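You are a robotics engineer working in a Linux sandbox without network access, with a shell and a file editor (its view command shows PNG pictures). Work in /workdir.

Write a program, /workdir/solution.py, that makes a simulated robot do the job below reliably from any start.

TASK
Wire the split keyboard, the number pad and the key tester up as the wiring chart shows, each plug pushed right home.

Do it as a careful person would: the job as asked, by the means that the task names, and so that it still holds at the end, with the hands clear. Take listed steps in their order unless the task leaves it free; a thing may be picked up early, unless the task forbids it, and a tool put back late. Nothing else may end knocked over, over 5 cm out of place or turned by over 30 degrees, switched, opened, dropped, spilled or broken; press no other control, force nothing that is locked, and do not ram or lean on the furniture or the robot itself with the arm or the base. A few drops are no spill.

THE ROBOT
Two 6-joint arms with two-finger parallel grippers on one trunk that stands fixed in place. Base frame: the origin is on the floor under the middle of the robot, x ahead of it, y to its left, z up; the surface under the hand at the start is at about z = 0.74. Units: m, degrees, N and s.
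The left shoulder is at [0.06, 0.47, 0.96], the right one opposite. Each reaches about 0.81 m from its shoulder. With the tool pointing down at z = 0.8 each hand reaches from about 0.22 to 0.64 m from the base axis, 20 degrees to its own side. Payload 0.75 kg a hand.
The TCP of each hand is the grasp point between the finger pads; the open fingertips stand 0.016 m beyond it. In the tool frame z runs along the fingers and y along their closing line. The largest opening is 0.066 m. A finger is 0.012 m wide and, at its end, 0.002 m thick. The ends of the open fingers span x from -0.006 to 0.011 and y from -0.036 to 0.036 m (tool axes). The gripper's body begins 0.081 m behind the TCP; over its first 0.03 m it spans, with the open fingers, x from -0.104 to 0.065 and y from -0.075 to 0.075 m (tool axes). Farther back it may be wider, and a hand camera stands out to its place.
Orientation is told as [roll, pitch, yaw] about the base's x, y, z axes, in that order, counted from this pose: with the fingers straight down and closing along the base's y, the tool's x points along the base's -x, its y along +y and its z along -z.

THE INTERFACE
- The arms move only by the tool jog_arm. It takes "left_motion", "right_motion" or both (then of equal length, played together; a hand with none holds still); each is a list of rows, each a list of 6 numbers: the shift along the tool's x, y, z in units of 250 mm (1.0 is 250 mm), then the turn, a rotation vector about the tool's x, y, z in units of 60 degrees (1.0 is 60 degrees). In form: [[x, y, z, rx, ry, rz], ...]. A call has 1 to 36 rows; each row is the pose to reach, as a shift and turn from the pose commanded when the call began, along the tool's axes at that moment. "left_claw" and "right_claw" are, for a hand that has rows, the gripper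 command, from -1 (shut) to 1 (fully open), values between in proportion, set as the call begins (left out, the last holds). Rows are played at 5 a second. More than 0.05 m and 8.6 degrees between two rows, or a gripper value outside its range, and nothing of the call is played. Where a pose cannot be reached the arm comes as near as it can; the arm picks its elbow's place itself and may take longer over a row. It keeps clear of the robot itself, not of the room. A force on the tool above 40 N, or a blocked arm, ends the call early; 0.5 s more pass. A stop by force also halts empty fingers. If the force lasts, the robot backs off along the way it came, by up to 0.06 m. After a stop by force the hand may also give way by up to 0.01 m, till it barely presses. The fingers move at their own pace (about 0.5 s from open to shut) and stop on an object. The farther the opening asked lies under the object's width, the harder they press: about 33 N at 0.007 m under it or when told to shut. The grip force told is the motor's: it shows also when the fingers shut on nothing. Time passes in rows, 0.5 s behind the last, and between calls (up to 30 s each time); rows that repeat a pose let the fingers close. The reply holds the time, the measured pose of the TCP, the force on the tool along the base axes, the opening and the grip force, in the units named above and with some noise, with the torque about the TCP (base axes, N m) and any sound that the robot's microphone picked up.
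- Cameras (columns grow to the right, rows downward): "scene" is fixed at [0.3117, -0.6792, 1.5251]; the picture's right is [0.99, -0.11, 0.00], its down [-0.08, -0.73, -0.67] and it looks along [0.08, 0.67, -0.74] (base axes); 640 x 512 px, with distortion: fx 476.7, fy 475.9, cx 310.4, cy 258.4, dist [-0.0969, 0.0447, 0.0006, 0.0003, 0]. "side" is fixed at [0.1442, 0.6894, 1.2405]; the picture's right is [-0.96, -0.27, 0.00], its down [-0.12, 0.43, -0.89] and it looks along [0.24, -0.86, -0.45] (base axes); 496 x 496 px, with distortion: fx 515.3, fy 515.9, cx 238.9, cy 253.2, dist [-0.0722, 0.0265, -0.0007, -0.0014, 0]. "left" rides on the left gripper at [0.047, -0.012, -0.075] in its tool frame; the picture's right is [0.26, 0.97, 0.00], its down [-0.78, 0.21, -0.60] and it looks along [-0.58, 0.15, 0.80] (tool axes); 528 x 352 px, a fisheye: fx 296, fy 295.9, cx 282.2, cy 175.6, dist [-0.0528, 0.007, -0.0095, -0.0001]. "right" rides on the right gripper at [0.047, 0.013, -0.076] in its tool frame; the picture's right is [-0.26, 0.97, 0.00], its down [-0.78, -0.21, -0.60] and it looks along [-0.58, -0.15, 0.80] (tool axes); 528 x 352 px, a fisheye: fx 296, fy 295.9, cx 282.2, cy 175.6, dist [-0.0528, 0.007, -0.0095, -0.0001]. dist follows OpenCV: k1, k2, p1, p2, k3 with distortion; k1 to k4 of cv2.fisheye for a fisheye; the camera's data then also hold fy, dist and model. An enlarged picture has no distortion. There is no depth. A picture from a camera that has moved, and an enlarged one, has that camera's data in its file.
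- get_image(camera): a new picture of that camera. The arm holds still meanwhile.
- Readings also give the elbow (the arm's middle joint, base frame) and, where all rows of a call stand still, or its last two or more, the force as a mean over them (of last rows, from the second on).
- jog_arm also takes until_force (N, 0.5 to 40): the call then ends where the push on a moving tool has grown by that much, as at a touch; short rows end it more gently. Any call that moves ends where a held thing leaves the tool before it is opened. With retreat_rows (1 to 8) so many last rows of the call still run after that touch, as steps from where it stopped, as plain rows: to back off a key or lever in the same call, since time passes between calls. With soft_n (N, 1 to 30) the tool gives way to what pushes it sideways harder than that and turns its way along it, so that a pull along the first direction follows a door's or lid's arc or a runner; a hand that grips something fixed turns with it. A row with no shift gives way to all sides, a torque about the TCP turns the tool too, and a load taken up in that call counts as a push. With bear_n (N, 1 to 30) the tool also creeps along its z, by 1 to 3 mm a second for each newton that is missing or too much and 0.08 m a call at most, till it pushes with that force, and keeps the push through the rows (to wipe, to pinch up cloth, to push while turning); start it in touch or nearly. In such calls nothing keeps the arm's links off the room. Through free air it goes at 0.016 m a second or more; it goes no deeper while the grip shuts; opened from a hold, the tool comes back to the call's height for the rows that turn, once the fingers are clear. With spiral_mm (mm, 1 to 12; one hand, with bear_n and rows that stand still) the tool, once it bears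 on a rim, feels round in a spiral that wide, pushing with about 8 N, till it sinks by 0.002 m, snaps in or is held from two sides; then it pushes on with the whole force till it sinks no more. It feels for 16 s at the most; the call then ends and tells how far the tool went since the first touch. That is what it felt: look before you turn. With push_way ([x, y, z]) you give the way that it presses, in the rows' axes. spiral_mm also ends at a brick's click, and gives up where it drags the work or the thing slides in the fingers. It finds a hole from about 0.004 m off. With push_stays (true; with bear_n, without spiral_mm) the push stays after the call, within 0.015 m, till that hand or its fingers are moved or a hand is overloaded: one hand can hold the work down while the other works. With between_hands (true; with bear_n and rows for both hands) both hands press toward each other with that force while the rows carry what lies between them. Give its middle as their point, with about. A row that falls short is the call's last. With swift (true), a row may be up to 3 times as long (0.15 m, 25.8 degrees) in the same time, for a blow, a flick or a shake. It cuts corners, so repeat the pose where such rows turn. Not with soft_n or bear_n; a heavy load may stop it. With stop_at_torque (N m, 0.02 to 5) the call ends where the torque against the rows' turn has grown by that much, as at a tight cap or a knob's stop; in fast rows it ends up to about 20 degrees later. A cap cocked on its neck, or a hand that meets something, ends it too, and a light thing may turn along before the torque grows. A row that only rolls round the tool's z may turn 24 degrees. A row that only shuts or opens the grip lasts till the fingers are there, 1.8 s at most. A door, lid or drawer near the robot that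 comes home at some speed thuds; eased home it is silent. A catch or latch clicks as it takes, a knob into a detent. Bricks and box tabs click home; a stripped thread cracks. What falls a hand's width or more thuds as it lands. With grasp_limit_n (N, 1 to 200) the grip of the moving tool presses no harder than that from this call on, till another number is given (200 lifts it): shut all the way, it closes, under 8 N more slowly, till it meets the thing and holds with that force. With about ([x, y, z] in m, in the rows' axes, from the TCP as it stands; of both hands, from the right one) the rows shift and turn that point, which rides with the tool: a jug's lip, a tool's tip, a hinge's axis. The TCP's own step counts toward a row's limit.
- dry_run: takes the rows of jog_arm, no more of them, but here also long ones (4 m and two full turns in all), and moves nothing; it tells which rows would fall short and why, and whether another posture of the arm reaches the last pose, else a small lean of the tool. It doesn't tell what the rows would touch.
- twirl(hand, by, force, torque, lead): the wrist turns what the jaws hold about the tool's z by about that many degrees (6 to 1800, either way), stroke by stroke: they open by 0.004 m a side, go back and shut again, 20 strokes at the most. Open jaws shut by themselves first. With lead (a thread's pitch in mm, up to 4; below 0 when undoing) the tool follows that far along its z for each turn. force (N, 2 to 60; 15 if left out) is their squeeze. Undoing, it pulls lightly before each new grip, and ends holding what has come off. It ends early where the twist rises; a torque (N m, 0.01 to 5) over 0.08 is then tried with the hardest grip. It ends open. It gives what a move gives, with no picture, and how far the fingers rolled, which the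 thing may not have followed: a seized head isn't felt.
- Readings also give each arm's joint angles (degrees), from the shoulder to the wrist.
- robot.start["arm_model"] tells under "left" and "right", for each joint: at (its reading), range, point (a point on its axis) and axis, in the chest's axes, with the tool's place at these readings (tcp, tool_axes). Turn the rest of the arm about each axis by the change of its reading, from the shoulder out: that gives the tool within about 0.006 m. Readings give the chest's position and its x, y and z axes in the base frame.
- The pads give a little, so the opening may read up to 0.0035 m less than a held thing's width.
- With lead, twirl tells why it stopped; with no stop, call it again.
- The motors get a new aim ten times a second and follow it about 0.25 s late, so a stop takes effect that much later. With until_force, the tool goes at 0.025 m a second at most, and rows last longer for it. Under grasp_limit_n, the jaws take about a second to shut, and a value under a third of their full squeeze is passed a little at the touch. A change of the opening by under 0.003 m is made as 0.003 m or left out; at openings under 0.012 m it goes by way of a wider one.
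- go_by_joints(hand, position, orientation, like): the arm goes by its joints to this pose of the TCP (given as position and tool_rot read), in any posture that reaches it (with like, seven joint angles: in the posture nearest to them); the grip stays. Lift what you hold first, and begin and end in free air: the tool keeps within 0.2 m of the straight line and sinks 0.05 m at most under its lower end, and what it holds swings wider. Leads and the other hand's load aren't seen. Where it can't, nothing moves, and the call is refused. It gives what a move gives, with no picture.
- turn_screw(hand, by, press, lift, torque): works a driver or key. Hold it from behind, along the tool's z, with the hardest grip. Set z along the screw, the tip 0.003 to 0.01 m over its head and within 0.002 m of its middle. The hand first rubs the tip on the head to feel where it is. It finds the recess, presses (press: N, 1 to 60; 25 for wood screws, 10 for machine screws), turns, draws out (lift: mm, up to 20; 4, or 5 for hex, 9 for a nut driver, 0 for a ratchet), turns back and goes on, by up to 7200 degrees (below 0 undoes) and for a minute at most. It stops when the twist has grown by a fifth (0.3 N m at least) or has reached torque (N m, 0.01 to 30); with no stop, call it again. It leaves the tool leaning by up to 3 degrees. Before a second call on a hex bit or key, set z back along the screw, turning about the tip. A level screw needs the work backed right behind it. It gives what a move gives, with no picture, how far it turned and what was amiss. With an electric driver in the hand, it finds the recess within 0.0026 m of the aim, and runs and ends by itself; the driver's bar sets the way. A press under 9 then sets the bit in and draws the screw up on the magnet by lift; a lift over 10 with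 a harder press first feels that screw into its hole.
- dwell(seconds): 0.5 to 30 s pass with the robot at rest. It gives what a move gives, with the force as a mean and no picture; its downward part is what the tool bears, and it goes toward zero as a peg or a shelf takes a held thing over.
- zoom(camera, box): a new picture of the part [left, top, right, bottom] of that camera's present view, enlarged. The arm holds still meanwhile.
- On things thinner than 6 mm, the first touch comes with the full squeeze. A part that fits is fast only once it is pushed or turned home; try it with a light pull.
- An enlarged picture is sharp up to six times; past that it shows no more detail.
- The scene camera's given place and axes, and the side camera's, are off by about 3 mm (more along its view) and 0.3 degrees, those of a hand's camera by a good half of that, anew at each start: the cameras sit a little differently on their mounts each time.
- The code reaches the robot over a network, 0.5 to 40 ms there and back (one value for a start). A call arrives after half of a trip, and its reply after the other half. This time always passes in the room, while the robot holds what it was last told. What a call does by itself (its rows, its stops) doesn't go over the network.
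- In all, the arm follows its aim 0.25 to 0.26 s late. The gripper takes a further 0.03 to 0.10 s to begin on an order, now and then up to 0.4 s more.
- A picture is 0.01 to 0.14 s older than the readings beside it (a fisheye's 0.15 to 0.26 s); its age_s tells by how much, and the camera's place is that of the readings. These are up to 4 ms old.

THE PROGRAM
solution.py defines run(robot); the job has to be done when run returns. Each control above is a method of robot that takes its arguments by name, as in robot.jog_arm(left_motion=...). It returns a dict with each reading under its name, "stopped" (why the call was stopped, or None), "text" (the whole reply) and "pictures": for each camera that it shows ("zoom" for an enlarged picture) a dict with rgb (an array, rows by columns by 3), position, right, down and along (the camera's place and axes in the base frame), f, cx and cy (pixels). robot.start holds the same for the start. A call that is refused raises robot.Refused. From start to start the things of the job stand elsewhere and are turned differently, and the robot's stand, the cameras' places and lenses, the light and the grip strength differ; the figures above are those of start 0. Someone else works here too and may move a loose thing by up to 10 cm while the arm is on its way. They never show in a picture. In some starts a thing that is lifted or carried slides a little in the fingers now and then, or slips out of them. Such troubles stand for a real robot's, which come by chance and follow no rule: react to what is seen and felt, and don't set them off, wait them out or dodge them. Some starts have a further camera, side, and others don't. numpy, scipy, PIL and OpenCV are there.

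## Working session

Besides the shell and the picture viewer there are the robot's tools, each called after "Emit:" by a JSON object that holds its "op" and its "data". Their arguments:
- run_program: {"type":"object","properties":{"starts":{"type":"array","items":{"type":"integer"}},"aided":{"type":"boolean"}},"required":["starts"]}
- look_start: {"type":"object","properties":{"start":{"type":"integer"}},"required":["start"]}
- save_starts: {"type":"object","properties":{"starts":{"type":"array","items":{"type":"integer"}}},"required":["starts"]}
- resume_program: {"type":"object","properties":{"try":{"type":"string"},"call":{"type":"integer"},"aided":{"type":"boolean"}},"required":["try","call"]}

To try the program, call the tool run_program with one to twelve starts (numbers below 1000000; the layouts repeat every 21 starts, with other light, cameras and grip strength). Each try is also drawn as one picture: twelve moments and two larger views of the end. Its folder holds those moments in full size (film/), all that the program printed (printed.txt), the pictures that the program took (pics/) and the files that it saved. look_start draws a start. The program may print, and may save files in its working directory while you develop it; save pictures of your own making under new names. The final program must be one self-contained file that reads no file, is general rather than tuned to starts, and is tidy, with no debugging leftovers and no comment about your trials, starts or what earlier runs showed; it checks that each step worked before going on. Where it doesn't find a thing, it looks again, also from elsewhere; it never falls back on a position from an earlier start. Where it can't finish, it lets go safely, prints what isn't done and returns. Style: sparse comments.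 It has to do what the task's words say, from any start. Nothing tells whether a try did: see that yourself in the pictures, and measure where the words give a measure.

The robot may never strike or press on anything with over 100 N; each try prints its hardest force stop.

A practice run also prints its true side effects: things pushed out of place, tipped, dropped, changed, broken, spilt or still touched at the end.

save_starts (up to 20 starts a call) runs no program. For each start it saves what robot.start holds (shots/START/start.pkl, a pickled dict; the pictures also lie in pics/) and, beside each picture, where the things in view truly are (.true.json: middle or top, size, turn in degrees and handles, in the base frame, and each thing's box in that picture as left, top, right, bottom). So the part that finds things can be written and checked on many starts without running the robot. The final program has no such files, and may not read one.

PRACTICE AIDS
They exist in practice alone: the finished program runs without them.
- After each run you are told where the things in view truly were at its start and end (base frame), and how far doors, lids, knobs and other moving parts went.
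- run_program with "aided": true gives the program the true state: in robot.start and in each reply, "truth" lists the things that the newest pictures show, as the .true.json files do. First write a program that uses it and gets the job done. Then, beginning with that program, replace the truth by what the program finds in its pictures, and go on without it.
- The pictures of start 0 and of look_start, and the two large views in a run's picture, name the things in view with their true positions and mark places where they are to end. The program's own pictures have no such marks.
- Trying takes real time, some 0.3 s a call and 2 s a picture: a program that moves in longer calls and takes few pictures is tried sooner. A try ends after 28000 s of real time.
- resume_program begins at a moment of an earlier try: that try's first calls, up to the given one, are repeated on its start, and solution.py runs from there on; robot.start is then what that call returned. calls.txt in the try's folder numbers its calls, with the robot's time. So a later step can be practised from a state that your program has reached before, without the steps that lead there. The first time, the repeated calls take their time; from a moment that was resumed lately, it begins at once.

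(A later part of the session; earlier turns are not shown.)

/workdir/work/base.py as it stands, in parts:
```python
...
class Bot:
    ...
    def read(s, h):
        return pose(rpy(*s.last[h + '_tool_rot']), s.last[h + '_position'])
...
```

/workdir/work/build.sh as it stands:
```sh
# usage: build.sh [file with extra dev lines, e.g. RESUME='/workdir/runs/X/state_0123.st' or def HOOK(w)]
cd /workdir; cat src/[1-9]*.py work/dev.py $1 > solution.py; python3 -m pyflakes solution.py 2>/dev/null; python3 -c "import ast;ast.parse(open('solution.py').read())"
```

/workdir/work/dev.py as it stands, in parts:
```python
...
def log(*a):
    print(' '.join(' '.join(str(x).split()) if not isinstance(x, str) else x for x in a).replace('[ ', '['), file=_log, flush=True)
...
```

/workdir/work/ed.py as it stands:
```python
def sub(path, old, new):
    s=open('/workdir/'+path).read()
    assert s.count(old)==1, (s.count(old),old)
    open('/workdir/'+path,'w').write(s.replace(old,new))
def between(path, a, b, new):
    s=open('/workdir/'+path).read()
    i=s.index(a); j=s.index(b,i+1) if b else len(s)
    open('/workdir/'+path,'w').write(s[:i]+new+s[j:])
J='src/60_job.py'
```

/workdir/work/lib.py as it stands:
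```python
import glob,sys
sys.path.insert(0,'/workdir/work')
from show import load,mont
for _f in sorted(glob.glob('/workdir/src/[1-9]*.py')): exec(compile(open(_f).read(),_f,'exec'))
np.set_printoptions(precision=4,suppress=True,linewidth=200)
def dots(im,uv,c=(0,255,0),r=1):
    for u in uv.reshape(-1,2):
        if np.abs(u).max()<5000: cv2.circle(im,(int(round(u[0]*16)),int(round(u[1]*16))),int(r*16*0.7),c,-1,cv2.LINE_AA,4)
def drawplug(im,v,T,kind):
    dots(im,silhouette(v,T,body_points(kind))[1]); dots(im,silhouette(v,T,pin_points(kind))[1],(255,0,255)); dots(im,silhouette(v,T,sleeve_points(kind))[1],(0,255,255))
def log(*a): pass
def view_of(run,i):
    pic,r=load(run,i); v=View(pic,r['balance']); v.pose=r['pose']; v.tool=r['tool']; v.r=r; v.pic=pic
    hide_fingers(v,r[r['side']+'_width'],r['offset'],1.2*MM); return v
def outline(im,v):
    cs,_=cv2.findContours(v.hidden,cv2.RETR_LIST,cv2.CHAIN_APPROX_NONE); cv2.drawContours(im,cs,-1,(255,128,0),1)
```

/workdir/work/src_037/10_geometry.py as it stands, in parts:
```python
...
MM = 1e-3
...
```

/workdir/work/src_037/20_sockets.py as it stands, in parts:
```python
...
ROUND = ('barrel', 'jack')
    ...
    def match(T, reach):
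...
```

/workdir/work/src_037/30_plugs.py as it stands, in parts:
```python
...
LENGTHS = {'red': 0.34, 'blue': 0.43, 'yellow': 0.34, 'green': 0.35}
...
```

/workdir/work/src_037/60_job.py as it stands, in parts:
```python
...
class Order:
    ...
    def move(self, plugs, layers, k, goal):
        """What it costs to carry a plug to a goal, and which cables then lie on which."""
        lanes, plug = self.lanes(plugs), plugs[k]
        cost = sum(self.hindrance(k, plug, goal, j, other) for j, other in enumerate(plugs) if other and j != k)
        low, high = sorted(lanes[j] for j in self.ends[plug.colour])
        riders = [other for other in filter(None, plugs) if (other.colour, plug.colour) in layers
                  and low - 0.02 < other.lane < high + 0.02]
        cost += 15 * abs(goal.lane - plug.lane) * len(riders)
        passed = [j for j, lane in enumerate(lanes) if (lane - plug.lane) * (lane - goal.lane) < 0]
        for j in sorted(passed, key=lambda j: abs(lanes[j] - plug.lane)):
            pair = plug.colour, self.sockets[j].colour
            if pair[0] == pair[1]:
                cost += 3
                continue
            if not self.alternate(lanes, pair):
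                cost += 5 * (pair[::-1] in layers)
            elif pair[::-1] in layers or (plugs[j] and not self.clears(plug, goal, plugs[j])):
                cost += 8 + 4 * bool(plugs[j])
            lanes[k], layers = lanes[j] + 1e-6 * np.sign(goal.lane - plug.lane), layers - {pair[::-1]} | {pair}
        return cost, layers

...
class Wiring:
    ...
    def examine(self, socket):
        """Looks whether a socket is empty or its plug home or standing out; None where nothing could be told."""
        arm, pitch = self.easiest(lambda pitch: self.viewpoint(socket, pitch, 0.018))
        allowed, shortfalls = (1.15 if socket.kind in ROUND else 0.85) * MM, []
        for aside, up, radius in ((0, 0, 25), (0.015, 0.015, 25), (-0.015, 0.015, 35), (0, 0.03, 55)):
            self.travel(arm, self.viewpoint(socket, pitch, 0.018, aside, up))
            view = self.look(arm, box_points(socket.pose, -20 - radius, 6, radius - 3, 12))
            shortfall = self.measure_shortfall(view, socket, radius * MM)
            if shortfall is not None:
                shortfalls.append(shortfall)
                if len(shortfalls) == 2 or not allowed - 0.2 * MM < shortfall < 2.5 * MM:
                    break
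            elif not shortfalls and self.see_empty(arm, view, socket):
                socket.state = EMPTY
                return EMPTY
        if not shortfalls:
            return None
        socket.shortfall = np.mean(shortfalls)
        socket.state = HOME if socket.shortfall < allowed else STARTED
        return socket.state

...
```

Emit:
{"op": "run_program", "data": {"starts": [70,66,42,62,74,56], "aided": true}}

```text
start 70: the program ran to its end; ended at 709 s after 591 calls; force stops 0; side effects: none; picture: runs/037_start70/film.png
truly, at the start (base frame, m): red cable middle [0.309, 0.142, 0.743]; red plug middle [0.38, 0.222, 0.745], turned -70.0 degrees; red plug middle [0.414, 0.128, 0.745], turned -70.0 degrees; yellow cable middle [0.303, 0.136, 0.744]; yellow plug middle [0.42, 0.175, 0.744], turned -90.0 degrees; yellow plug middle [0.368, 0.067, 0.744], turned -97.0 degrees; blue cable middle [0.273, -0.01, 0.743]; blue plug middle [0.339, 0.116, 0.745], turned -69.0 degrees; blue plug middle [0.402, -0.056, 0.744], turned -66.0 degrees; green cable middle [0.298, -0.256, 0.743]; green plug middle [0.407, -0.25, 0.745], turned -114.0 degrees; green plug middle [0.365, -0.341, 0.745], turned -114.0 degrees; main keyboard half middle [0.537, -0.105, 0.761], turned -93.0 degrees; number pad middle [0.535, 0.041, 0.761], turned -96.0 degrees; power pack middle [0.522, 0.294, 0.773], turned -93.0 degrees; second keyboard half middle [0.545, -0.26, 0.761], turned -93.0 degrees
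truly, at the end (base frame, m): red cable middle [0.392, 0.256, 0.754]; red plug middle [0.486, 0.295, 0.768], turned -90.0 degrees; red plug middle [0.486, 0.217, 0.768], turned -90.0 degrees; yellow cable middle [0.393, 0.084, 0.751]; yellow plug middle [0.486, 0.133, 0.768], turned -90.0 degrees; yellow plug middle [0.485, 0.04, 0.755], turned -90.0 degrees; blue cable middle [0.388, 0.053, 0.751]; blue plug middle [0.486, 0.175, 0.768], turned -90.0 degrees; blue plug middle [0.484, -0.072, 0.755], turned -90.0 degrees; green cable middle [0.392, -0.182, 0.747]; green plug middle [0.488, -0.147, 0.755], turned -90.0 degrees; green plug middle [0.488, -0.221, 0.755], turned -91.0 degrees; power pack middle [0.549, 0.294, 0.773], turned -91.0 degrees; second keyboard half middle [0.548, -0.261, 0.761], turned -91.0 degrees; key tester middle [0.549, 0.175, 0.767], turned -90.0 degrees; main keyboard half middle [0.549, -0.107, 0.761], turned -90.0 degrees

start 66: the program ran to its end; ended at 735 s after 584 calls; force stops 0; side effects: none; picture: runs/037_start66/film.png
truly, at the start (base frame, m): red cable middle [0.372, 0.125, 0.743]; red plug middle [0.471, 0.165, 0.745], turned -95.0 degrees; red plug middle [0.462, 0.066, 0.745], turned -95.0 degrees; yellow cable middle [0.34, 0.048, 0.744]; yellow plug middle [0.421, 0.121, 0.744], turned -74.0 degrees; yellow plug middle [0.441, 0.022, 0.744], turned -76.0 degrees; blue cable middle [0.354, -0.124, 0.742]; blue plug middle [0.447, -0.017, 0.744], turned -82.0 degrees; blue plug middle [0.471, -0.204, 0.744], turned -82.0 degrees; green cable middle [0.337, -0.328, 0.743]; green plug middle [0.408, -0.245, 0.745], turned -68.0 degrees; green plug middle [0.445, -0.338, 0.745],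 turned -68.0 degrees; main keyboard half middle [0.598, -0.153, 0.761], turned -90.0 degrees; second keyboard half middle [0.579, -0.313, 0.761], turned -91.0 degrees; number pad middle [0.591, -0.018, 0.761], turned -97.0 degrees
truly, at the end (base frame, m): red cable middle [0.442, 0.213, 0.755]; red plug middle [0.536, 0.254, 0.768], turned -89.0 degrees; red plug middle [0.536, 0.174, 0.768], turned -90.0 degrees; yellow cable middle [0.443, 0.036, 0.751]; yellow plug middle [0.536, 0.09, 0.768], turned -90.0 degrees; yellow plug middle [0.535, -0.022, 0.755], turned -90.0 degrees; blue cable middle [0.438, 0.007, 0.751]; blue plug middle [0.536, 0.132, 0.768], turned -89.0 degrees; blue plug middle [0.534, -0.119, 0.755], turned -90.0 degrees; green cable middle [0.442, -0.233, 0.747]; green plug middle [0.538, -0.194, 0.755], turned -90.0 degrees; green plug middle [0.538, -0.274, 0.755], turned -90.0 degrees; second keyboard half middle [0.599, -0.314, 0.761], turned -90.0 degrees; power pack middle [0.599, 0.254, 0.773], turned -90.0 degrees; main keyboard half middle [0.599, -0.154, 0.761], turned -90.0 degrees; key tester middle [0.599, 0.132, 0.767], turned -90.0 degrees

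start 42: the program ran to its end; ended at 685 s after 568 calls; force stops 0; side effects: none; picture: runs/037_start42/film.png
truly, at the start (base frame, m): red cable middle [0.319, 0.101, 0.743]; red plug middle [0.41, 0.156, 0.745], turned -87.0 degrees; red plug middle [0.416, 0.056, 0.745], turned -87.0 degrees; yellow cable middle [0.321, 0.167, 0.744]; yellow plug middle [0.424, 0.197, 0.744], turned -102.0 degrees; yellow plug middle [0.402, 0.099, 0.744], turned -102.0 degrees; blue cable middle [0.277, -0.125, 0.742]; blue plug middle [0.374, -0.021, 0.744], turned -84.0 degrees; blue plug middle [0.391, -0.209, 0.744], turned -84.0 degrees; green cable middle [0.319, -0.365, 0.743]; green plug middle [0.397, -0.288, 0.745], turned -73.0 degrees; green plug middle [0.426, -0.384, 0.745], turned -73.0 degrees; key tester middle [0.538, 0.128, 0.767], turned -93.0 degrees; power pack middle [0.537, 0.25, 0.773], turned -89.0 degrees; main keyboard half middle [0.535, -0.157, 0.761], turned -93.0 degrees; number pad middle [0.528, -0.015, 0.761], turned -96.0 degrees
truly, at the end (base frame, m): red cable middle [0.392, 0.21, 0.755]; red plug middle [0.486, 0.248, 0.768], turned -90.0 degrees; red plug middle [0.486, 0.17, 0.768], turned -90.0 degrees; yellow cable middle [0.393, 0.035, 0.752]; yellow plug middle [0.486, 0.086, 0.768], turned -90.0 degrees; yellow plug middle [0.485, -0.017, 0.755], turned -90.0 degrees; blue cable middle [0.389, 0.004, 0.749]; blue plug middle [0.486, 0.128, 0.768], turned -90.0 degrees; blue plug middle [0.485, -0.123, 0.755], turned -90.0 degrees; green cable middle [0.392, -0.236, 0.747]; green plug middle [0.488, -0.198, 0.755], turned -90.0 degrees; green plug middle [0.489, -0.277, 0.755], turned -90.0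 degrees; second keyboard half middle [0.549, -0.317, 0.761], turned -90.0 degrees; power pack middle [0.549, 0.248, 0.773], turned -90.0 degrees; main keyboard half middle [0.549, -0.158, 0.761], turned -90.0 degrees; key tester middle [0.549, 0.128, 0.767], turned -90.0 degrees

start 62: the program ran to its end; ended at 885 s after 664 calls; force stops 0; side effects: none; picture: runs/037_start62/film.png
truly, at the start (base frame, m): red cable middle [0.341, 0.084, 0.744]; red plug middle [0.416, 0.158, 0.745], turned -73.0 degrees; red plug middle [0.446, 0.063, 0.745], turned -74.0 degrees; yellow cable middle [0.382, 0.061, 0.743]; yellow plug middle [0.475, 0.113, 0.744], turned -88.0 degrees; yellow plug middle [0.475, 0.014, 0.744], turned -90.0 degrees; blue cable middle [0.395, -0.179, 0.742]; blue plug middle [0.5, -0.084, 0.744], turned -90.0 degrees; blue plug middle [0.5, -0.273, 0.744], turned -89.0 degrees; green cable middle [0.335, -0.167, 0.744]; green plug middle [0.444, -0.157, 0.745], turned -113.0 degrees; green plug middle [0.405, -0.25, 0.745], turned -112.0 degrees; key tester middle [0.577, 0.119, 0.767], turned -91.0 degrees; number pad middle [0.575, -0.013, 0.761], turned -91.0 degrees; power pack middle [0.59, 0.245, 0.773], turned -93.0 degrees; main keyboard half middle [0.598, -0.153, 0.761], turned -90.0 degrees
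truly, at the end (base frame, m): red cable middle [0.443, 0.204, 0.754]; red plug middle [0.536, 0.243, 0.768], turned -90.0 degrees; red plug middle [0.536, 0.163, 0.768], turned -90.0 degrees; yellow cable middle [0.442, 0.033, 0.752]; yellow plug middle [0.536, 0.079, 0.768], turned -90.0 degrees; yellow plug middle [0.535, -0.013, 0.755], turned -90.0 degrees; blue cable middle [0.437, -0.003, 0.749]; blue plug middle [0.536, 0.121, 0.768], turned -90.0 degrees; blue plug middle [0.535, -0.12, 0.755], turned -90.0 degrees; green cable middle [0.475, -0.189, 0.752]; green plug middle [0.539, -0.195, 0.755], turned -90.0 degrees; green plug middle [0.538, -0.278, 0.755], turned -90.0 degrees; second keyboard half middle [0.599, -0.318, 0.761], turned -90.0 degrees; power pack middle [0.599, 0.243, 0.773], turned -90.0 degrees; main keyboard half middle [0.599, -0.155, 0.761], turned -90.0 degrees; key tester middle [0.599, 0.121, 0.767], turned -90.0 degrees

start 74: the program ran to its end; ended at 688 s after 585 calls; force stops 0; side effects: none; picture: runs/037_start74/film.png
truly, at the start (base frame, m): red cable middle [0.311, 0.266, 0.743]; red plug middle [0.409, 0.309, 0.745], turned -94.0 degrees; red plug middle [0.401, 0.209, 0.745], turned -94.0 degrees; yellow cable middle [0.31, 0.151, 0.744]; yellow plug middle [0.415, 0.169, 0.744], turned -112.0 degrees; yellow plug middle [0.381, 0.07, 0.744], turned -108.0 degrees; blue cable middle [0.265, 0.011, 0.742]; blue plug middle [0.363, 0.12, 0.744], turned -83.0 degrees; blue plug middle [0.377, -0.072, 0.744], turned -85.0 degrees; green cable middle [0.332, -0.282, 0.743]; green plug middle [0.427, -0.229, 0.745], turned -88.0 degrees; green plug middle [0.43, -0.329, 0.745],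 turned -88.0 degrees; main keyboard half middle [0.548, -0.103, 0.761], turned -90.0 degrees; second keyboard half middle [0.536, -0.272, 0.761], turned -100.0 degrees; number pad middle [0.547, 0.056, 0.761], turned -88.0 degrees; key tester middle [0.539, 0.187, 0.767], turned -87.0 degrees
truly, at the end (base frame, m): red cable middle [0.392, 0.267, 0.753]; red plug middle [0.485, 0.304, 0.768], turned -90.0 degrees; red plug middle [0.486, 0.229, 0.767], turned -90.0 degrees; yellow cable middle [0.392, 0.1, 0.752]; yellow plug middle [0.486, 0.145, 0.768], turned -90.0 degrees; yellow plug middle [0.485, 0.057, 0.755], turned -90.0 degrees; blue cable middle [0.39, 0.059, 0.749]; blue plug middle [0.486, 0.187, 0.768], turned -90.0 degrees; blue plug middle [0.484, -0.07, 0.755], turned -90.0 degrees; green cable middle [0.392, -0.191, 0.747]; green plug middle [0.488, -0.144, 0.755], turned -90.0 degrees; green plug middle [0.488, -0.24, 0.755], turned -91.0 degrees; power pack middle [0.549, 0.304, 0.773], turned -90.0 degrees; second keyboard half middle [0.549, -0.28, 0.761], turned -90.0 degrees; key tester middle [0.549, 0.187, 0.767], turned -90.0 degrees; main keyboard half middle [0.549, -0.104, 0.761], turned -90.0 degrees

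start 56: the program ran to its end; ended at 754 s after 610 calls; force stops 0; side effects: none; picture: runs/037_start56/film.png
truly, at the start (base frame, m): red cable middle [0.344, 0.296, 0.743]; red plug middle [0.429, 0.361, 0.745], turned -81.0 degrees; red plug middle [0.445, 0.262, 0.745], turned -81.0 degrees; yellow cable middle [0.387, 0.164, 0.743]; yellow plug middle [0.483, 0.21, 0.744], turned -92.0 degrees; yellow plug middle [0.478, 0.11, 0.744], turned -92.0 degrees; blue cable middle [0.36, 0.075, 0.743]; blue plug middle [0.477, 0.158, 0.744], turned -96.0 degrees; blue plug middle [0.454, -0.03, 0.744], turned -96.0 degrees; green cable middle [0.353, -0.184, 0.743]; green plug middle [0.41, -0.091, 0.745], turned -59.0 degrees; green plug middle [0.461, -0.176, 0.745], turned -59.0 degrees; main keyboard half middle [0.571, -0.045, 0.761], turned -86.0 degrees; power pack middle [0.591, 0.355, 0.773], turned -83.0 degrees; key tester middle [0.589, 0.232, 0.767], turned -85.0 degrees; number pad middle [0.573, 0.096, 0.761], turned -89.0 degrees
truly, at the end (base frame, m): red cable middle [0.443, 0.316, 0.755]; red plug middle [0.536, 0.358, 0.768], turned -89.0 degrees; red plug middle [0.536, 0.276, 0.768], turned -90.0 degrees; yellow cable middle [0.444, 0.138, 0.751]; yellow plug middle [0.536, 0.192, 0.768], turned -90.0 degrees; yellow plug middle [0.535, 0.096, 0.755], turned -90.0 degrees; blue cable middle [0.434, 0.117, 0.75]; blue plug middle [0.536, 0.234, 0.768], turned -90.0 degrees; blue plug middle [0.534, -0.01, 0.755], turned -90.0 degrees; green cable middle [0.442, -0.127, 0.747]; green plug middle [0.538, -0.085, 0.755], turned -90.0 degrees; green plug middle [0.538, -0.167, 0.755], turned -90.0 degrees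; power pack middle [0.599, 0.358, 0.773], turned -90.0 degrees; key tester middle [0.599, 0.234, 0.767], turned -90.0 degrees; second keyboard half middle [0.599, -0.207, 0.761], turned -90.0 degrees
```

```bash
cd /workdir; python3 work/sum.py 037 | cut -c1-250
```

```text
== 037_start42
26 number pad USB (412,99|-9) 2.70 left -32 2.9 SHIFT(y 0 -16 F) g11.8 lay(428,10|0)
33 power pack OUT (427,154|4) 2.62 left -16 0.0 g9.9 e2 P18 c0.1
49 key tester USB 2 (438,192|10) 2.60 left -16 0.0 g14.9 e5 P21 c-0.4
66 key tester POWER (432,47|-44) 2.61 left -16 0.0 g9.9 e2 P18 c0.2
81 number pad USB (427,12|-9) 2.66 right -20 0.0 g11.8 <STOP@94  the arm was blocked; > e5 P24 c-0.0
98 key tester USB 1 (396,-27|5) 2.54 left -16 0.0 land-12/4 g14.9 e3 P18 c-0.1
112 main half USB (395,-208|-60) 2.49 right -16 0.0 g11.8 e3 P18 c-0.1
125 main half LINK (407,-291|16) 2.58 right -8 0.4 g9.0 e1 P18 c0.3
136 second half LINK (441,-385|-36) 2.66 right -16 0.0 g8.7 e1 P24 c0.2 c0.1 c0.1 c-0.1 c-0.1 c-0.0 c-0.1 c0.3 c0.2
== 037_start56
25 number pad USB (494,126|0) 2.58 left -16 0.0 g11.9 e4 P18 c-0.2
47 key tester USB 2 (490,214|2) 2.60 left -16 0.0 g15.2 e3 P18 c-0.1
62 key tester POWER (456,258|13) 2.56 left -16 0.0 g9.9 e3 P21 c0.1
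83 power pack OUT (437,365|28) 2.66 left -16 0.1 g9.9 e2 P21 c0.2
102 key tester USB 1 (505,137|-2) 2.64 left -16 0.0 g14.9 e3 P14 c-0.1
115 main half USB (468,-53|-24) 2.63 right -32 0.0 g11.9 e5 P18 c-0.0
137 second half LINK (467,-173|29) 2.56 right -16 0.0 g8.9 e2 P21 c0.1
156 main half LINK (419,-85|34) 2.53 right -16 0.0 g8.9 e2 P21 c0.2 c0.1 c0.1 c-0.1 c-0.1 c-0.2 c-0.1 c0.3 c0.2
== 037_start62
25 power pack OUT (428,166|17) 2.58 left -16 0.0 g9.9 e3 P21 c0.1
40 key tester POWER (467,70|-36) 2.52 left -16 0.0 g9.9 e3 P21 c0.1
54 number pad USB (487,13|0) 2.67 right -32 0.0 g12.0 e6 P18 c-0.2
71 key tester USB 2 (492,115|16) 2.56 left -16 0.0 g15.0 e3 P18 c-0.1
85 main half LINK (446,-159|-20) 2.64 right -16 0.0 g9.0 e1 P21 c0.1
96 second half LINK (416,-271|-32) 2.58 right -16 0.0 SHIFT(g 1 -16 F) land-6/2 down[-2.2, 5.0, 2.8] g9.0 lay(428,-208|0)
100 main half USB (513,-275|-2) 2.43 right -16 0.0 SHIFT(b 1 -16 F) g12.0 lay(503,-329|0)
105 second half LINK (454,-291|-34) 2.65 right -16 0.0 g9.0 e2 P24 c-0.0
118 key tester USB 1 (513,-86|13) 2.54 left 0 inf SHIFT(b 1 -16 F) g15.0 lay(426,-56|-40)
122 key tester USB 1 (441,-58|0) 2.51 left 0 inf SHIFT(b 1 -16 F) g15.0 lay(429,16|0)
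126 key tester USB 1 (431,13|20) 2.51 left -16 0.0 g15.0 e3 P18 c-0.1
142 main half USB (468,-215|-48) 2.20 right -16 0.0 land+12/0 down[2.6, -5.2, 2.2] g12.0 !!the blue plug sits badly in the fingers lay(479,-129|0)
147 main half USB (440,-207|-52) 2.32 right -20 0.0 land+6/0 g12.0 e5 P21 c-0.2 c0.1 c0.1 c-0.1 c-0.1 c-0.2 c-0.2 c0.0 c0.0
== 037_start66
26 key tester USB 1 (458,-18|9) 2.50 left -28 2.4 SHIFT(b 1 -16 F) g14.8 lay(422,-80|-40)
32 number pad USB (453,24|15) 2.70 right -32 0.0 g11.9 e5 P18 c-0.1
50 key tester USB 2 (437,130|39) 2.57 left -16 0.0 SHIFT(y 0 -16 F) g14.8 lay(425,14|0)
56 power pack OUT (490,161|-4) 2.64 left -16 0.0 g10.1 e2 P21 c0.2
70 key tester POWER (475,56|-35) 2.56 left -16 0.0 g9.7 e3 P18 c0.1
84 key tester USB 2 (457,47|19) 2.60 left -16 0.0 g14.8 e3 P18 c-0.2
99 key tester USB 1 (430,-86|-11) 2.53 left -36 6.2 g14.8 e3 P18 c0.1
112 main half USB (471,-201|-51) 2.37 right -16 0.0 g11.9 e4 P18 c-0.1
126 main half LINK (420,-243|19) 2.28 right -12 0.2 g8.6 e2 P24 c0.1
137 second half LINK (460,-341|-31) 2.58 right -16 0.0 g8.6 e2 P24 c0.2 c0.2 c0.1 c0.1 c-0.2 c-0.1 c-0.1 c0.1 c0.1
== 037_start70
26 key tester USB 1 (351,127|20) 2.66 left -16 0.0 SHIFT(b 0 -16 F) land-6/169 g14.9 lay(372,20|0)
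32 number pad USB (370,66|-9) 2.74 left -16 0.0 g11.9 e4 P21 c-0.1
49 key tester USB 2 (430,177|17) 2.64 left -16 0.0 SHIFT(y 0 -16 F) g14.9 lay(447,91|0)
55 power pack OUT (389,235|20) 2.75 left -16 0.0 g9.9 e3 P14 c0.2
71 key tester POWER (409,119|-42) 2.66 left -16 0.0 land-12/0 roll3/10 g9.9 e2 P18 c0.2
87 key tester USB 2 (452,100|-15) 2.66 left -16 0.0 g14.9 e4 P21 c-0.0
103 key tester USB 1 (371,20|-6) 2.61 left -16 0.0 g15.0 e3 P18 c-0.1
117 main half USB (415,-52|-17) 2.67 right -16 0.0 down[0.5, 1.6, 5.6] g11.9 e4 P18 c-0.1
131 main half LINK (411,-254|-26) 2.67 right -16 0.0 g8.9 e1 P21 c0.3
142 second half LINK (372,-350|-57) 2.48 right -16 0.0 g8.8 e2 P18 c0.3 c0.2 c0.3 c-0.1 c-0.1 c-0.1 c-0.1 c0.3 c0.3
== 037_start74
26 power pack OUT (419,301|-5) 2.65 left -8 0.3 g10.1 e3 P18 c0.9
41 key tester POWER (415,214|-16) 2.65 left -12 0.1 g10.1 e3 P21 c0.2
58 key tester USB 2 (427,168|-23) 2.70 left -16 0.0 SHIFT(y 0 -16 F) g14.9 lay(430,229|0)
64 number pad USB (401,73|-22) 2.69 left -16 0.0 g12.1 e4 P18 c-0.1
82 main half USB (392,-69|2) 2.49 right -16 0.0 g12.1 e5 P18 c-0.1
98 key tester USB 1 (381,120|9) 2.45 left -16 0.0 g14.9 e3 P18 c-0.0
113 key tester USB 2 (434,234|34) 2.34 left -16 0.0 land-24/1 g14.9 e3 P18 c-0.0
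126 main half LINK (437,-231|0) 2.62 right -16 0.0 g9.2 e1 P24 c0.3
136 second half LINK (444,-327|-34) 2.65 right -16 0.0 g9.0 e3 P30(miss [11.8, -0.3, -0.6]) c2.3 c2.2
149 again second half LINK 2.2169368631677884 g9.0 e3 P10 c0.4 c0.9 c0.6 c-0.0 c-0.0 c-0.1 c-0.2 c0.3 c0.4
```

```bash
cd /workdir; grep -E "^  (order|plan)" runs/037_start62/log.txt | cut -c1-190 | sed -n 7,26p; python3 - <<'EOF'
from PIL import Image
import glob
ims=[]
for r in ['037_start62','030_start209','025_start104']:
    im=Image.open(f'/workdir/runs/{r}/film.png'); ims.append(im.crop((0,600,640,1000)))
W=Image.new('RGB',(1280,800))
for k,im in enumerate(ims): W.paste(im,((k%2)*640,(k//2)*400))
W.save('/workdir/work/v.jpg',quality=88)
EOF
python3 work/sum.py 025_start104 | cut -c1-200
```

```text
  order g>b woven  [243.3 163.8 -86.2 111.9 -14.9 -270.3 -154.2 -247.8] seen g>b359 g>b346 g>b348
  plan 12.1 48 ya gm bc ba gs
  order g>b woven  [243.3 165.1 -84.7 79.6 -14.9 -270.2 -154.6 -248. ] seen g>b359 g>b346 g>b347
  plan 12.8 13 gm bc>-54 gs ba bc
  order g>b woven  [243.3 165.1 -87.8 79.6 -14.9 -276.3 -195.3 -264.1] seen g>b353 g>b349
  plan 12.2 20 gs>54 bc ba gs
  order g>b woven  [243.3 165.1 -84.8 79.6 -14.9 -275.3 -195.3 -257.6] seen g>b351
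  plan 12.3 16 bc>-54 gs ba bc
  order  woven  [243.3 165.1 -88.9 79.6 -14.9 -328.4 -195.3 -283.8] seen 
  plan 0.4 3 gs ba bc
  order  woven  [243.3 165.1 -89.8 79.6 -14.9 -330. -195.3 -279.6] seen 
  plan 0.4 2 ba bc
  order  woven  [243.3 165.1 -58.4 79.6 -14.9 -317.8 -195.3 -279.6] seen 
  plan 0.4 2 ba bc
  order b>y g>b woven by [243.3 165.1 8.5 79.6 -14.9 -308. -195.3 -279.6] seen b>y392 g>b390
  plan 5.4 3 ba bc
  order g>b y>b woven bg [243.3 164.7 121.5 79.2 -14.9 -205.2 -195.3 -279.6] seen y>b398 y>b420 g>b447
  plan 8.0 1 bc
  order b>g woven bg [243.3 164.7 121.5 79.2 -14.9 -196.7 -196.5 -279.6] seen 
  plan 2.0 1 bc
== 025_start104
25 key tester USB 2 (486,121|4) 2.69 left -16 0.0 g15.1 e2 P18 c0.1
39 number pad USB (489,15|12) 2.62 right -32 0.0 g12.0 !!the yellow plug sits badly in the fingers lay(426,-17|0)
47 power pack OUT (432,155|13) 2.60 left -16 0.0 g10.0 e3 P18 c0.3
61 key tester POWER (467,68|-35) 2.52 left -16 0.0 g10.0 e2 P21 c0.3
74 key tester USB 1 (515,-84|0) 2.41 left 0 inf SHIFT(b 1 -16 F) g15.1 lay(426,28|0)
78 key tester USB 1 (433,35|24) 2.56 left -16 0.0 g15.0 e4 P21 c0.0
102 second half LINK (444,-158|-80) 2.17 right -16 0.0 land+12/37 g9.0 e2 P30 c0.0
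114 main half LINK (420,-127|63) 2.34 right -16 0.0 land+12/0 g12.6 !!the green plug was not gripped cleanly
119 main half USB (484,-234|-51) 2.37 right -16 0.0 g12.0 e5 P18 c-0.2
134 number pad USB (449,-36|-42) 2.66 right -32 inf SHIFT(y 0 -16 F) g12.0 lay(473,60|40)
138 number pad USB (485,45|22) 2.64 right -36 0.0 g11.9 e3 P18 c-0.1
150 main half LINK (400,-131|75) 2.63 right -20 0.0 roll-41/-4 down[3.3, 3.3, 4.3] g8.8 !!the green plug sits badly in the fingers lay(475,-205|0)
155 main half LINK (465,-180|50) 2.26 right -12 0.0 g9.0 e2 P24 c0.0 c0.3 c0.3 c-0.0 c0.1 c-0.2 c-0.2 c0.0 c0.1
```

View /workdir/work/v.jpg

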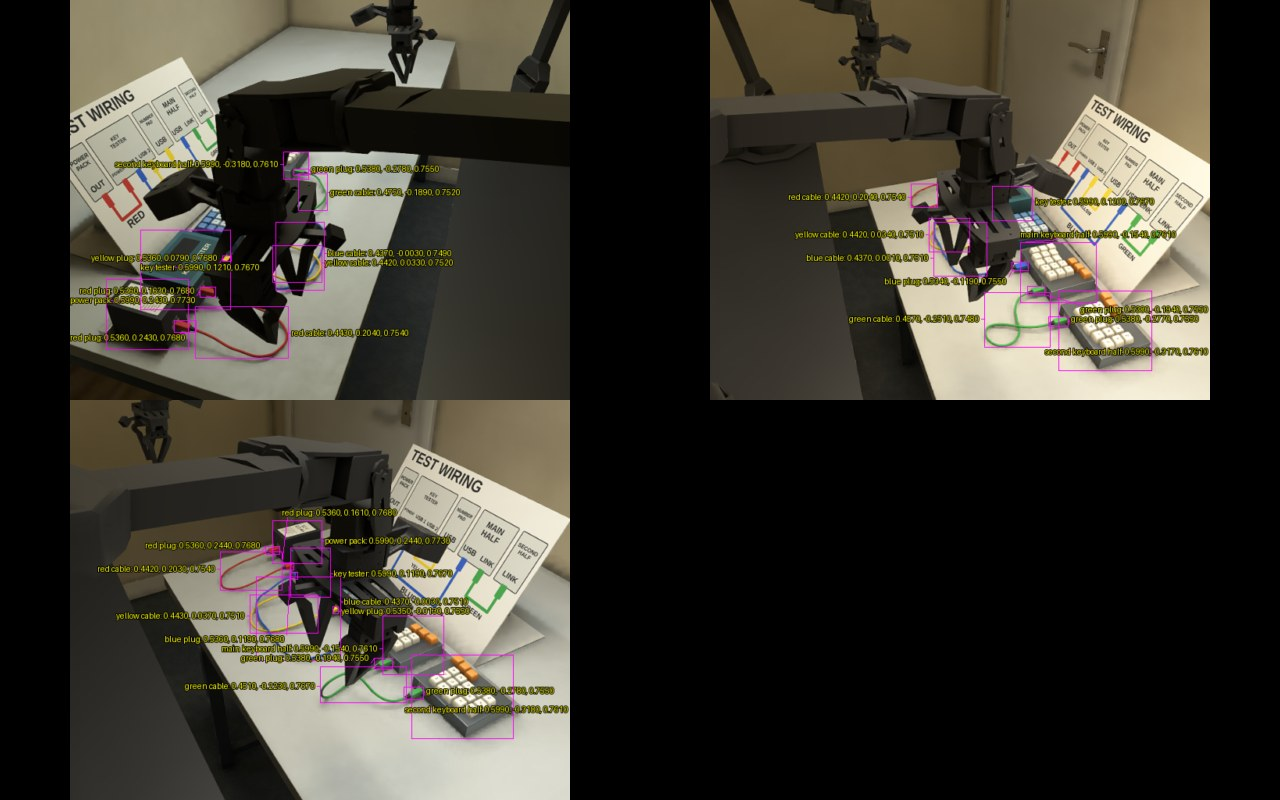

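```bash
cd /workdir; python3 - <<'EOF'
import glob,re,numpy as np
from collections import defaultdict
D=defaultdict(list); out=[]
for d in sorted(glob.glob('runs/02[4-9]*')+glob.glob('runs/03[67]*')):
    try: L=open(d+'/log.txt').read().split('\n')
    except: continue
    last=None
    for l in L:
        if l.startswith('  pressed'): last=l
        if l.startswith('  check'):
            name=re.match(r'  check (.*?) [01]\.\d\d',l)[1]
            f=[float(x) for x in l[:l.find('[')].split()[-3:]]
            n=[float(x) for x in re.findall(r'-?\d+\.?\d*',l[l.find('['):])]
            if f[1]<.6 or f[2]<.6: continue
            ask=n[6] if len(n)>6 else 0
            k='jack' if 'LINK' in name else 'barrel' if ('OUT' in name or 'POWER' in name) else 'A' if 'tester' in name else 'C'
            D[k].append((-n[3],ask))
            if last and last.endswith('1') and -n[3]+ask>(.55 if k in('jack','barrel') else .35): out.append(f'{d[5:]} {name} {-n[3]:.1f} ask {ask} | {last.strip()}')
            last=None
for k,v in D.items():
    v=np.array(v); s=v.sum(1)
    print(k,len(v),np.round(np.percentile(v[:,0],[1,10,50,90,95,99]),2),np.round(np.percentile(s,[1,10,50,90,95,99]),2),[(t,int((s>t).sum())) for t in (.4,.5,.6,.7,.85,1.15)])
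print('\n'.join(out))
EOF
grep -n -B12 -A3 "pressed" runs/037_start74/log.txt | sed -n 1,18p | cut -c1-170
```

```text
A 188 [-0.2  -0.1  -0.1   0.1   0.27  0.6 ] [-0.2  -0.1  -0.1   0.13  0.3   1.06] [(0.4, 6), (0.5, 5), (0.6, 3), (0.7, 3), (0.85, 3), (1.15, 1)]
C 192 [-0.2  -0.2  -0.1   0.    0.1   1.07] [-0.2  -0.2  -0.1   0.    0.1   1.88] [(0.4, 8), (0.5, 8), (0.6, 8), (0.7, 8), (0.85, 8), (1.15, 6)]
barrel 204 [0.   0.1  0.2  0.9  1.5  2.88] [0.   0.1  0.2  0.9  1.5  2.88] [(0.4, 27), (0.5, 26), (0.6, 25), (0.7, 24), (0.85, 23), (1.15, 17)]
jack 190 [-0.01  0.    0.2   0.4   0.45  1.4 ] [-0.01  0.    0.2   0.4   0.48  1.4 ] [(0.4, 11), (0.5, 9), (0.6, 6), (0.7, 5), (0.85, 4), (1.15, 4)]
024_start27 key tester USB 2 0.6 ask 0.0 | pressed 18 [8.1 0.9 0.2] 1
024_start34 power pack OUT 0.9 ask 0.0 | pressed 21 [9.4 -0.1 2. ] 1
025_start102 power pack OUT 1.3 ask 0.0 | pressed 21 [9.2 -0.4 1.2] 1
025_start102 second half LINK 0.6 ask 0.0 | pressed 24 [13.6 0.2 0.1] 1
025_start105 key tester USB 2 0.4 ask 0.0 | pressed 18 [3.2 -0.1 1.2] 1
025_start108 main half LINK 1.3 ask 0.0 | pressed 21 [12.8 0.4 -1. ] 1
026_start111 key tester POWER 1.5 ask 0.0 | pressed 18 [9.1 0.8 -0.2] 1
026_start111 main half LINK 0.8 ask 0.0 | pressed 24 [13.9 -0.8 -0.8] 1
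026_start113 power pack OUT 1.5 ask 0.0 | pressed 21 [9.6 -0.2 1.4] 1
026_start115 power pack OUT 0.7 ask 0.0 | pressed 21 [9.8 -2.4 1.2] 1
026_start120 power pack OUT 2.3 ask 0.0 | pressed 27 [8.2 0.7 1.9] 1
036_start45 number pad USB 0.7 ask 0.51 | pressed 11 [10.1 -7.1 0.1] 1
036_start47 power pack OUT 1.4 ask 0.0 | pressed 18 [8.4 -0.6 -0.3] 1
037_start74 power pack OUT 0.9 ask 0.0 | pressed 18 [9.4 -0.1 1.3] 1
171-  enter 0 [0. 0.] [0.1 -0.2 -0. ] [-3.9 0.1 1. ]
172-pic 35 call 154 t 184
173-  hand [-14.6 2.4 12.8] [-0.3 6.1 0.4] 0.89
174-  enter 3 [0. 0.] [0.9 -0.3 -0. ] [-5.9 0.6 0.2]
175-pic 36 call 156 t 186
176-  hand [-14.6 2.4 12.8] [-0.3 6.1 0.3] 0.89
177-  enter 6 [0. 0.] [2.3 -0.3 -0.2] [-8.9 1.4 0.6]
178-    push 7 [3.4 -0.1 -0.2] [0.1 0. -0.1] [-9.1 1.2 -0.4]
179-    push 11 [3.9 -0.2 -0.1] [-0.3 0.1 -0.2] [-11.9 1. -1.8]
180-   [159 jog_arm t=189.6] heard: snap
181-    push 15 [8.9 0.1 0.7] [-0.1 -0.5 0.3] [-11.4 0.3 -4.1]
182-    push 18 [9.4 -0.1 1.3] [-0.1 -0.1 0.2] [-24.2 1.6 1.9]
183:  pressed 18 [9.4 -0.1 1.3] 1
184-pic 37 call 165 t 196
185-  check power pack OUT 0.98 1.00 0.95 [0.5 0.2 -1.5] [-0.9 -0. 0. ] 0.00
186-ROUND 1 call 165
--
246-pic 52 call 206 t 244
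```

```bash
cd /workdir/work; cat > e.py <<'EOF'
from ed import *
sub(J,"""        cost += 15 * abs(goal.lane - plug.lane) * len(riders)
""","""        span = abs(goal.lane - (low + high - plug.lane))
        cost += 15 * abs(goal.lane - plug.lane) * len(riders) + 30 * max(0, span + 0.14 - LENGTHS[plug.colour])
""")
sub(J,"allowed, shortfalls = (1.15 if socket.kind in ROUND else 0.85) * MM, []","allowed, shortfalls = ((0.65 if socket.kind in ROUND else 0.5) + 0.45 * (socket.pushes > 1)) * MM, []")
EOF
python3 e.py; python3 t_ord.py "[0]" "range(21)" 2>&1 | cut -c1-100; sh build.sh
```

```text
L0 r0 y>r woven ry |   plan 12.1 613 yc>-81 ya>55 rT rR ya yc bc ba gm gs | 161 61 -17 202 103 -217 
L1 r0 r>y woven ry |   plan 13.4 1399 gm gs rR>66 bc ba yc ya rR rT | 396 308 176 354 255 9 -178 -27
L2 r0 y>r b>g woven ry bg |   plan 5.7 133 yc ya>-89 rT rR ya gm bc ba gs | 228 130 13 172 72 -180 -
L3 r0 y>r woven ry |   plan 7.8 298 ba>-55 yc ya>-98 rT rR ya bc ba gm gs | 167 68 -15 122 22 -209 -
L4 r0 r>y b>y woven ry |   plan 5.4 99 rT rR>73 rR bc ya ba yc gm gs | 219 144 40 167 74 -139 -237 -
L5 r0 g>b woven bg |   plan 7.5 282 gm>-74 rR rT yc ya bc ba gm gs | 283 187 -45 121 30 -239 -193 -2
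L6 r0 woven |   plan 2.7 94 yc ya rR rT bc ba gm gs | 319 223 3 179 71 -137 -236 -340 / 302 210 167 
L7 r0 y>r b>y b>r woven ry br by |   plan 9.2 648 ba>-94 yc ya>-88 rT rR ya ba bc gm gs | 221 126 12
L7 r0 y>r b>y b>r woven ry br by |   plan 8.7 553 ba>-101 yc ya>-88 rT rR ya ba bc gm gs | 223 128 1
L8 r0 woven |   plan 2.7 74 bc ya ba yc gm gs rR rT | 403 301 78 225 128 -81 -193 -290 / 369 284 241
L9 r0 woven |   plan 3.0 54 rT rR ya bc ba yc gm gs | 353 253 75 208 107 -90 -202 -303 / 359 268 226
L10 r0 r>y woven ry |   plan 4.6 56 rT rR yc ya bc ba gm gs | 208 109 -34 117 16 -246 -280 -378 / 24
L11 r0 y>b woven by |   plan 5.3 178 rT rR ya>54 yc bc ba ya gm gs | 298 203 112 162 65 -76 -234 -33
L12 r0 r>y woven ry |   plan 3.6 44 rT ya rR yc bc ba gm gs | 232 131 36 193 95 -146 -246 -331 / 304
L13 r0 y>r g>b woven ry |   plan 4.9 99 ya>-55 rT rR ya yc bc ba gm gs | 284 183 59 197 100 -108 -17
L14 r0 b>y woven by |   plan 5.8 200 ya ba yc bc rR rT gs gm | 384 276 165 226 124 -17 -94 -179 / 34
L15 r0 b>g woven bg |   plan 4.3 123 yc ya rR rT gm gs bc ba | 448 339 103 278 176 -75 -33 -115 / 38
L16 r0 y>r b>g woven ry bg |   plan 6.6 401 yc ya>-108 rT rR ya bc ba gm gs | 165 63 -35 135 20 -225
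L17 r0 r>y woven ry |   plan 3.6 46 rT ya rR yc bc ba gm gs | 164 79 -49 139 41 -233 -277 -374 / 246
L18 r0 r>y woven ry |   plan 2.8 37 rT rR yc ya bc ba gm gs | 150 59 -39 113 11 -224 -285 -381 / 254
L19 r0 y>r woven ry |   plan 4.7 131 gs gm bc yc ba ya rR rT | 251 159 82 209 116 -99 -150 -251 / 25
L20 r0 r>y g>b woven ry |   plan 14.1 512 rT ya rR yc gm bc ba gs | 162 68 -78 120 19 -274 -157 -251
```

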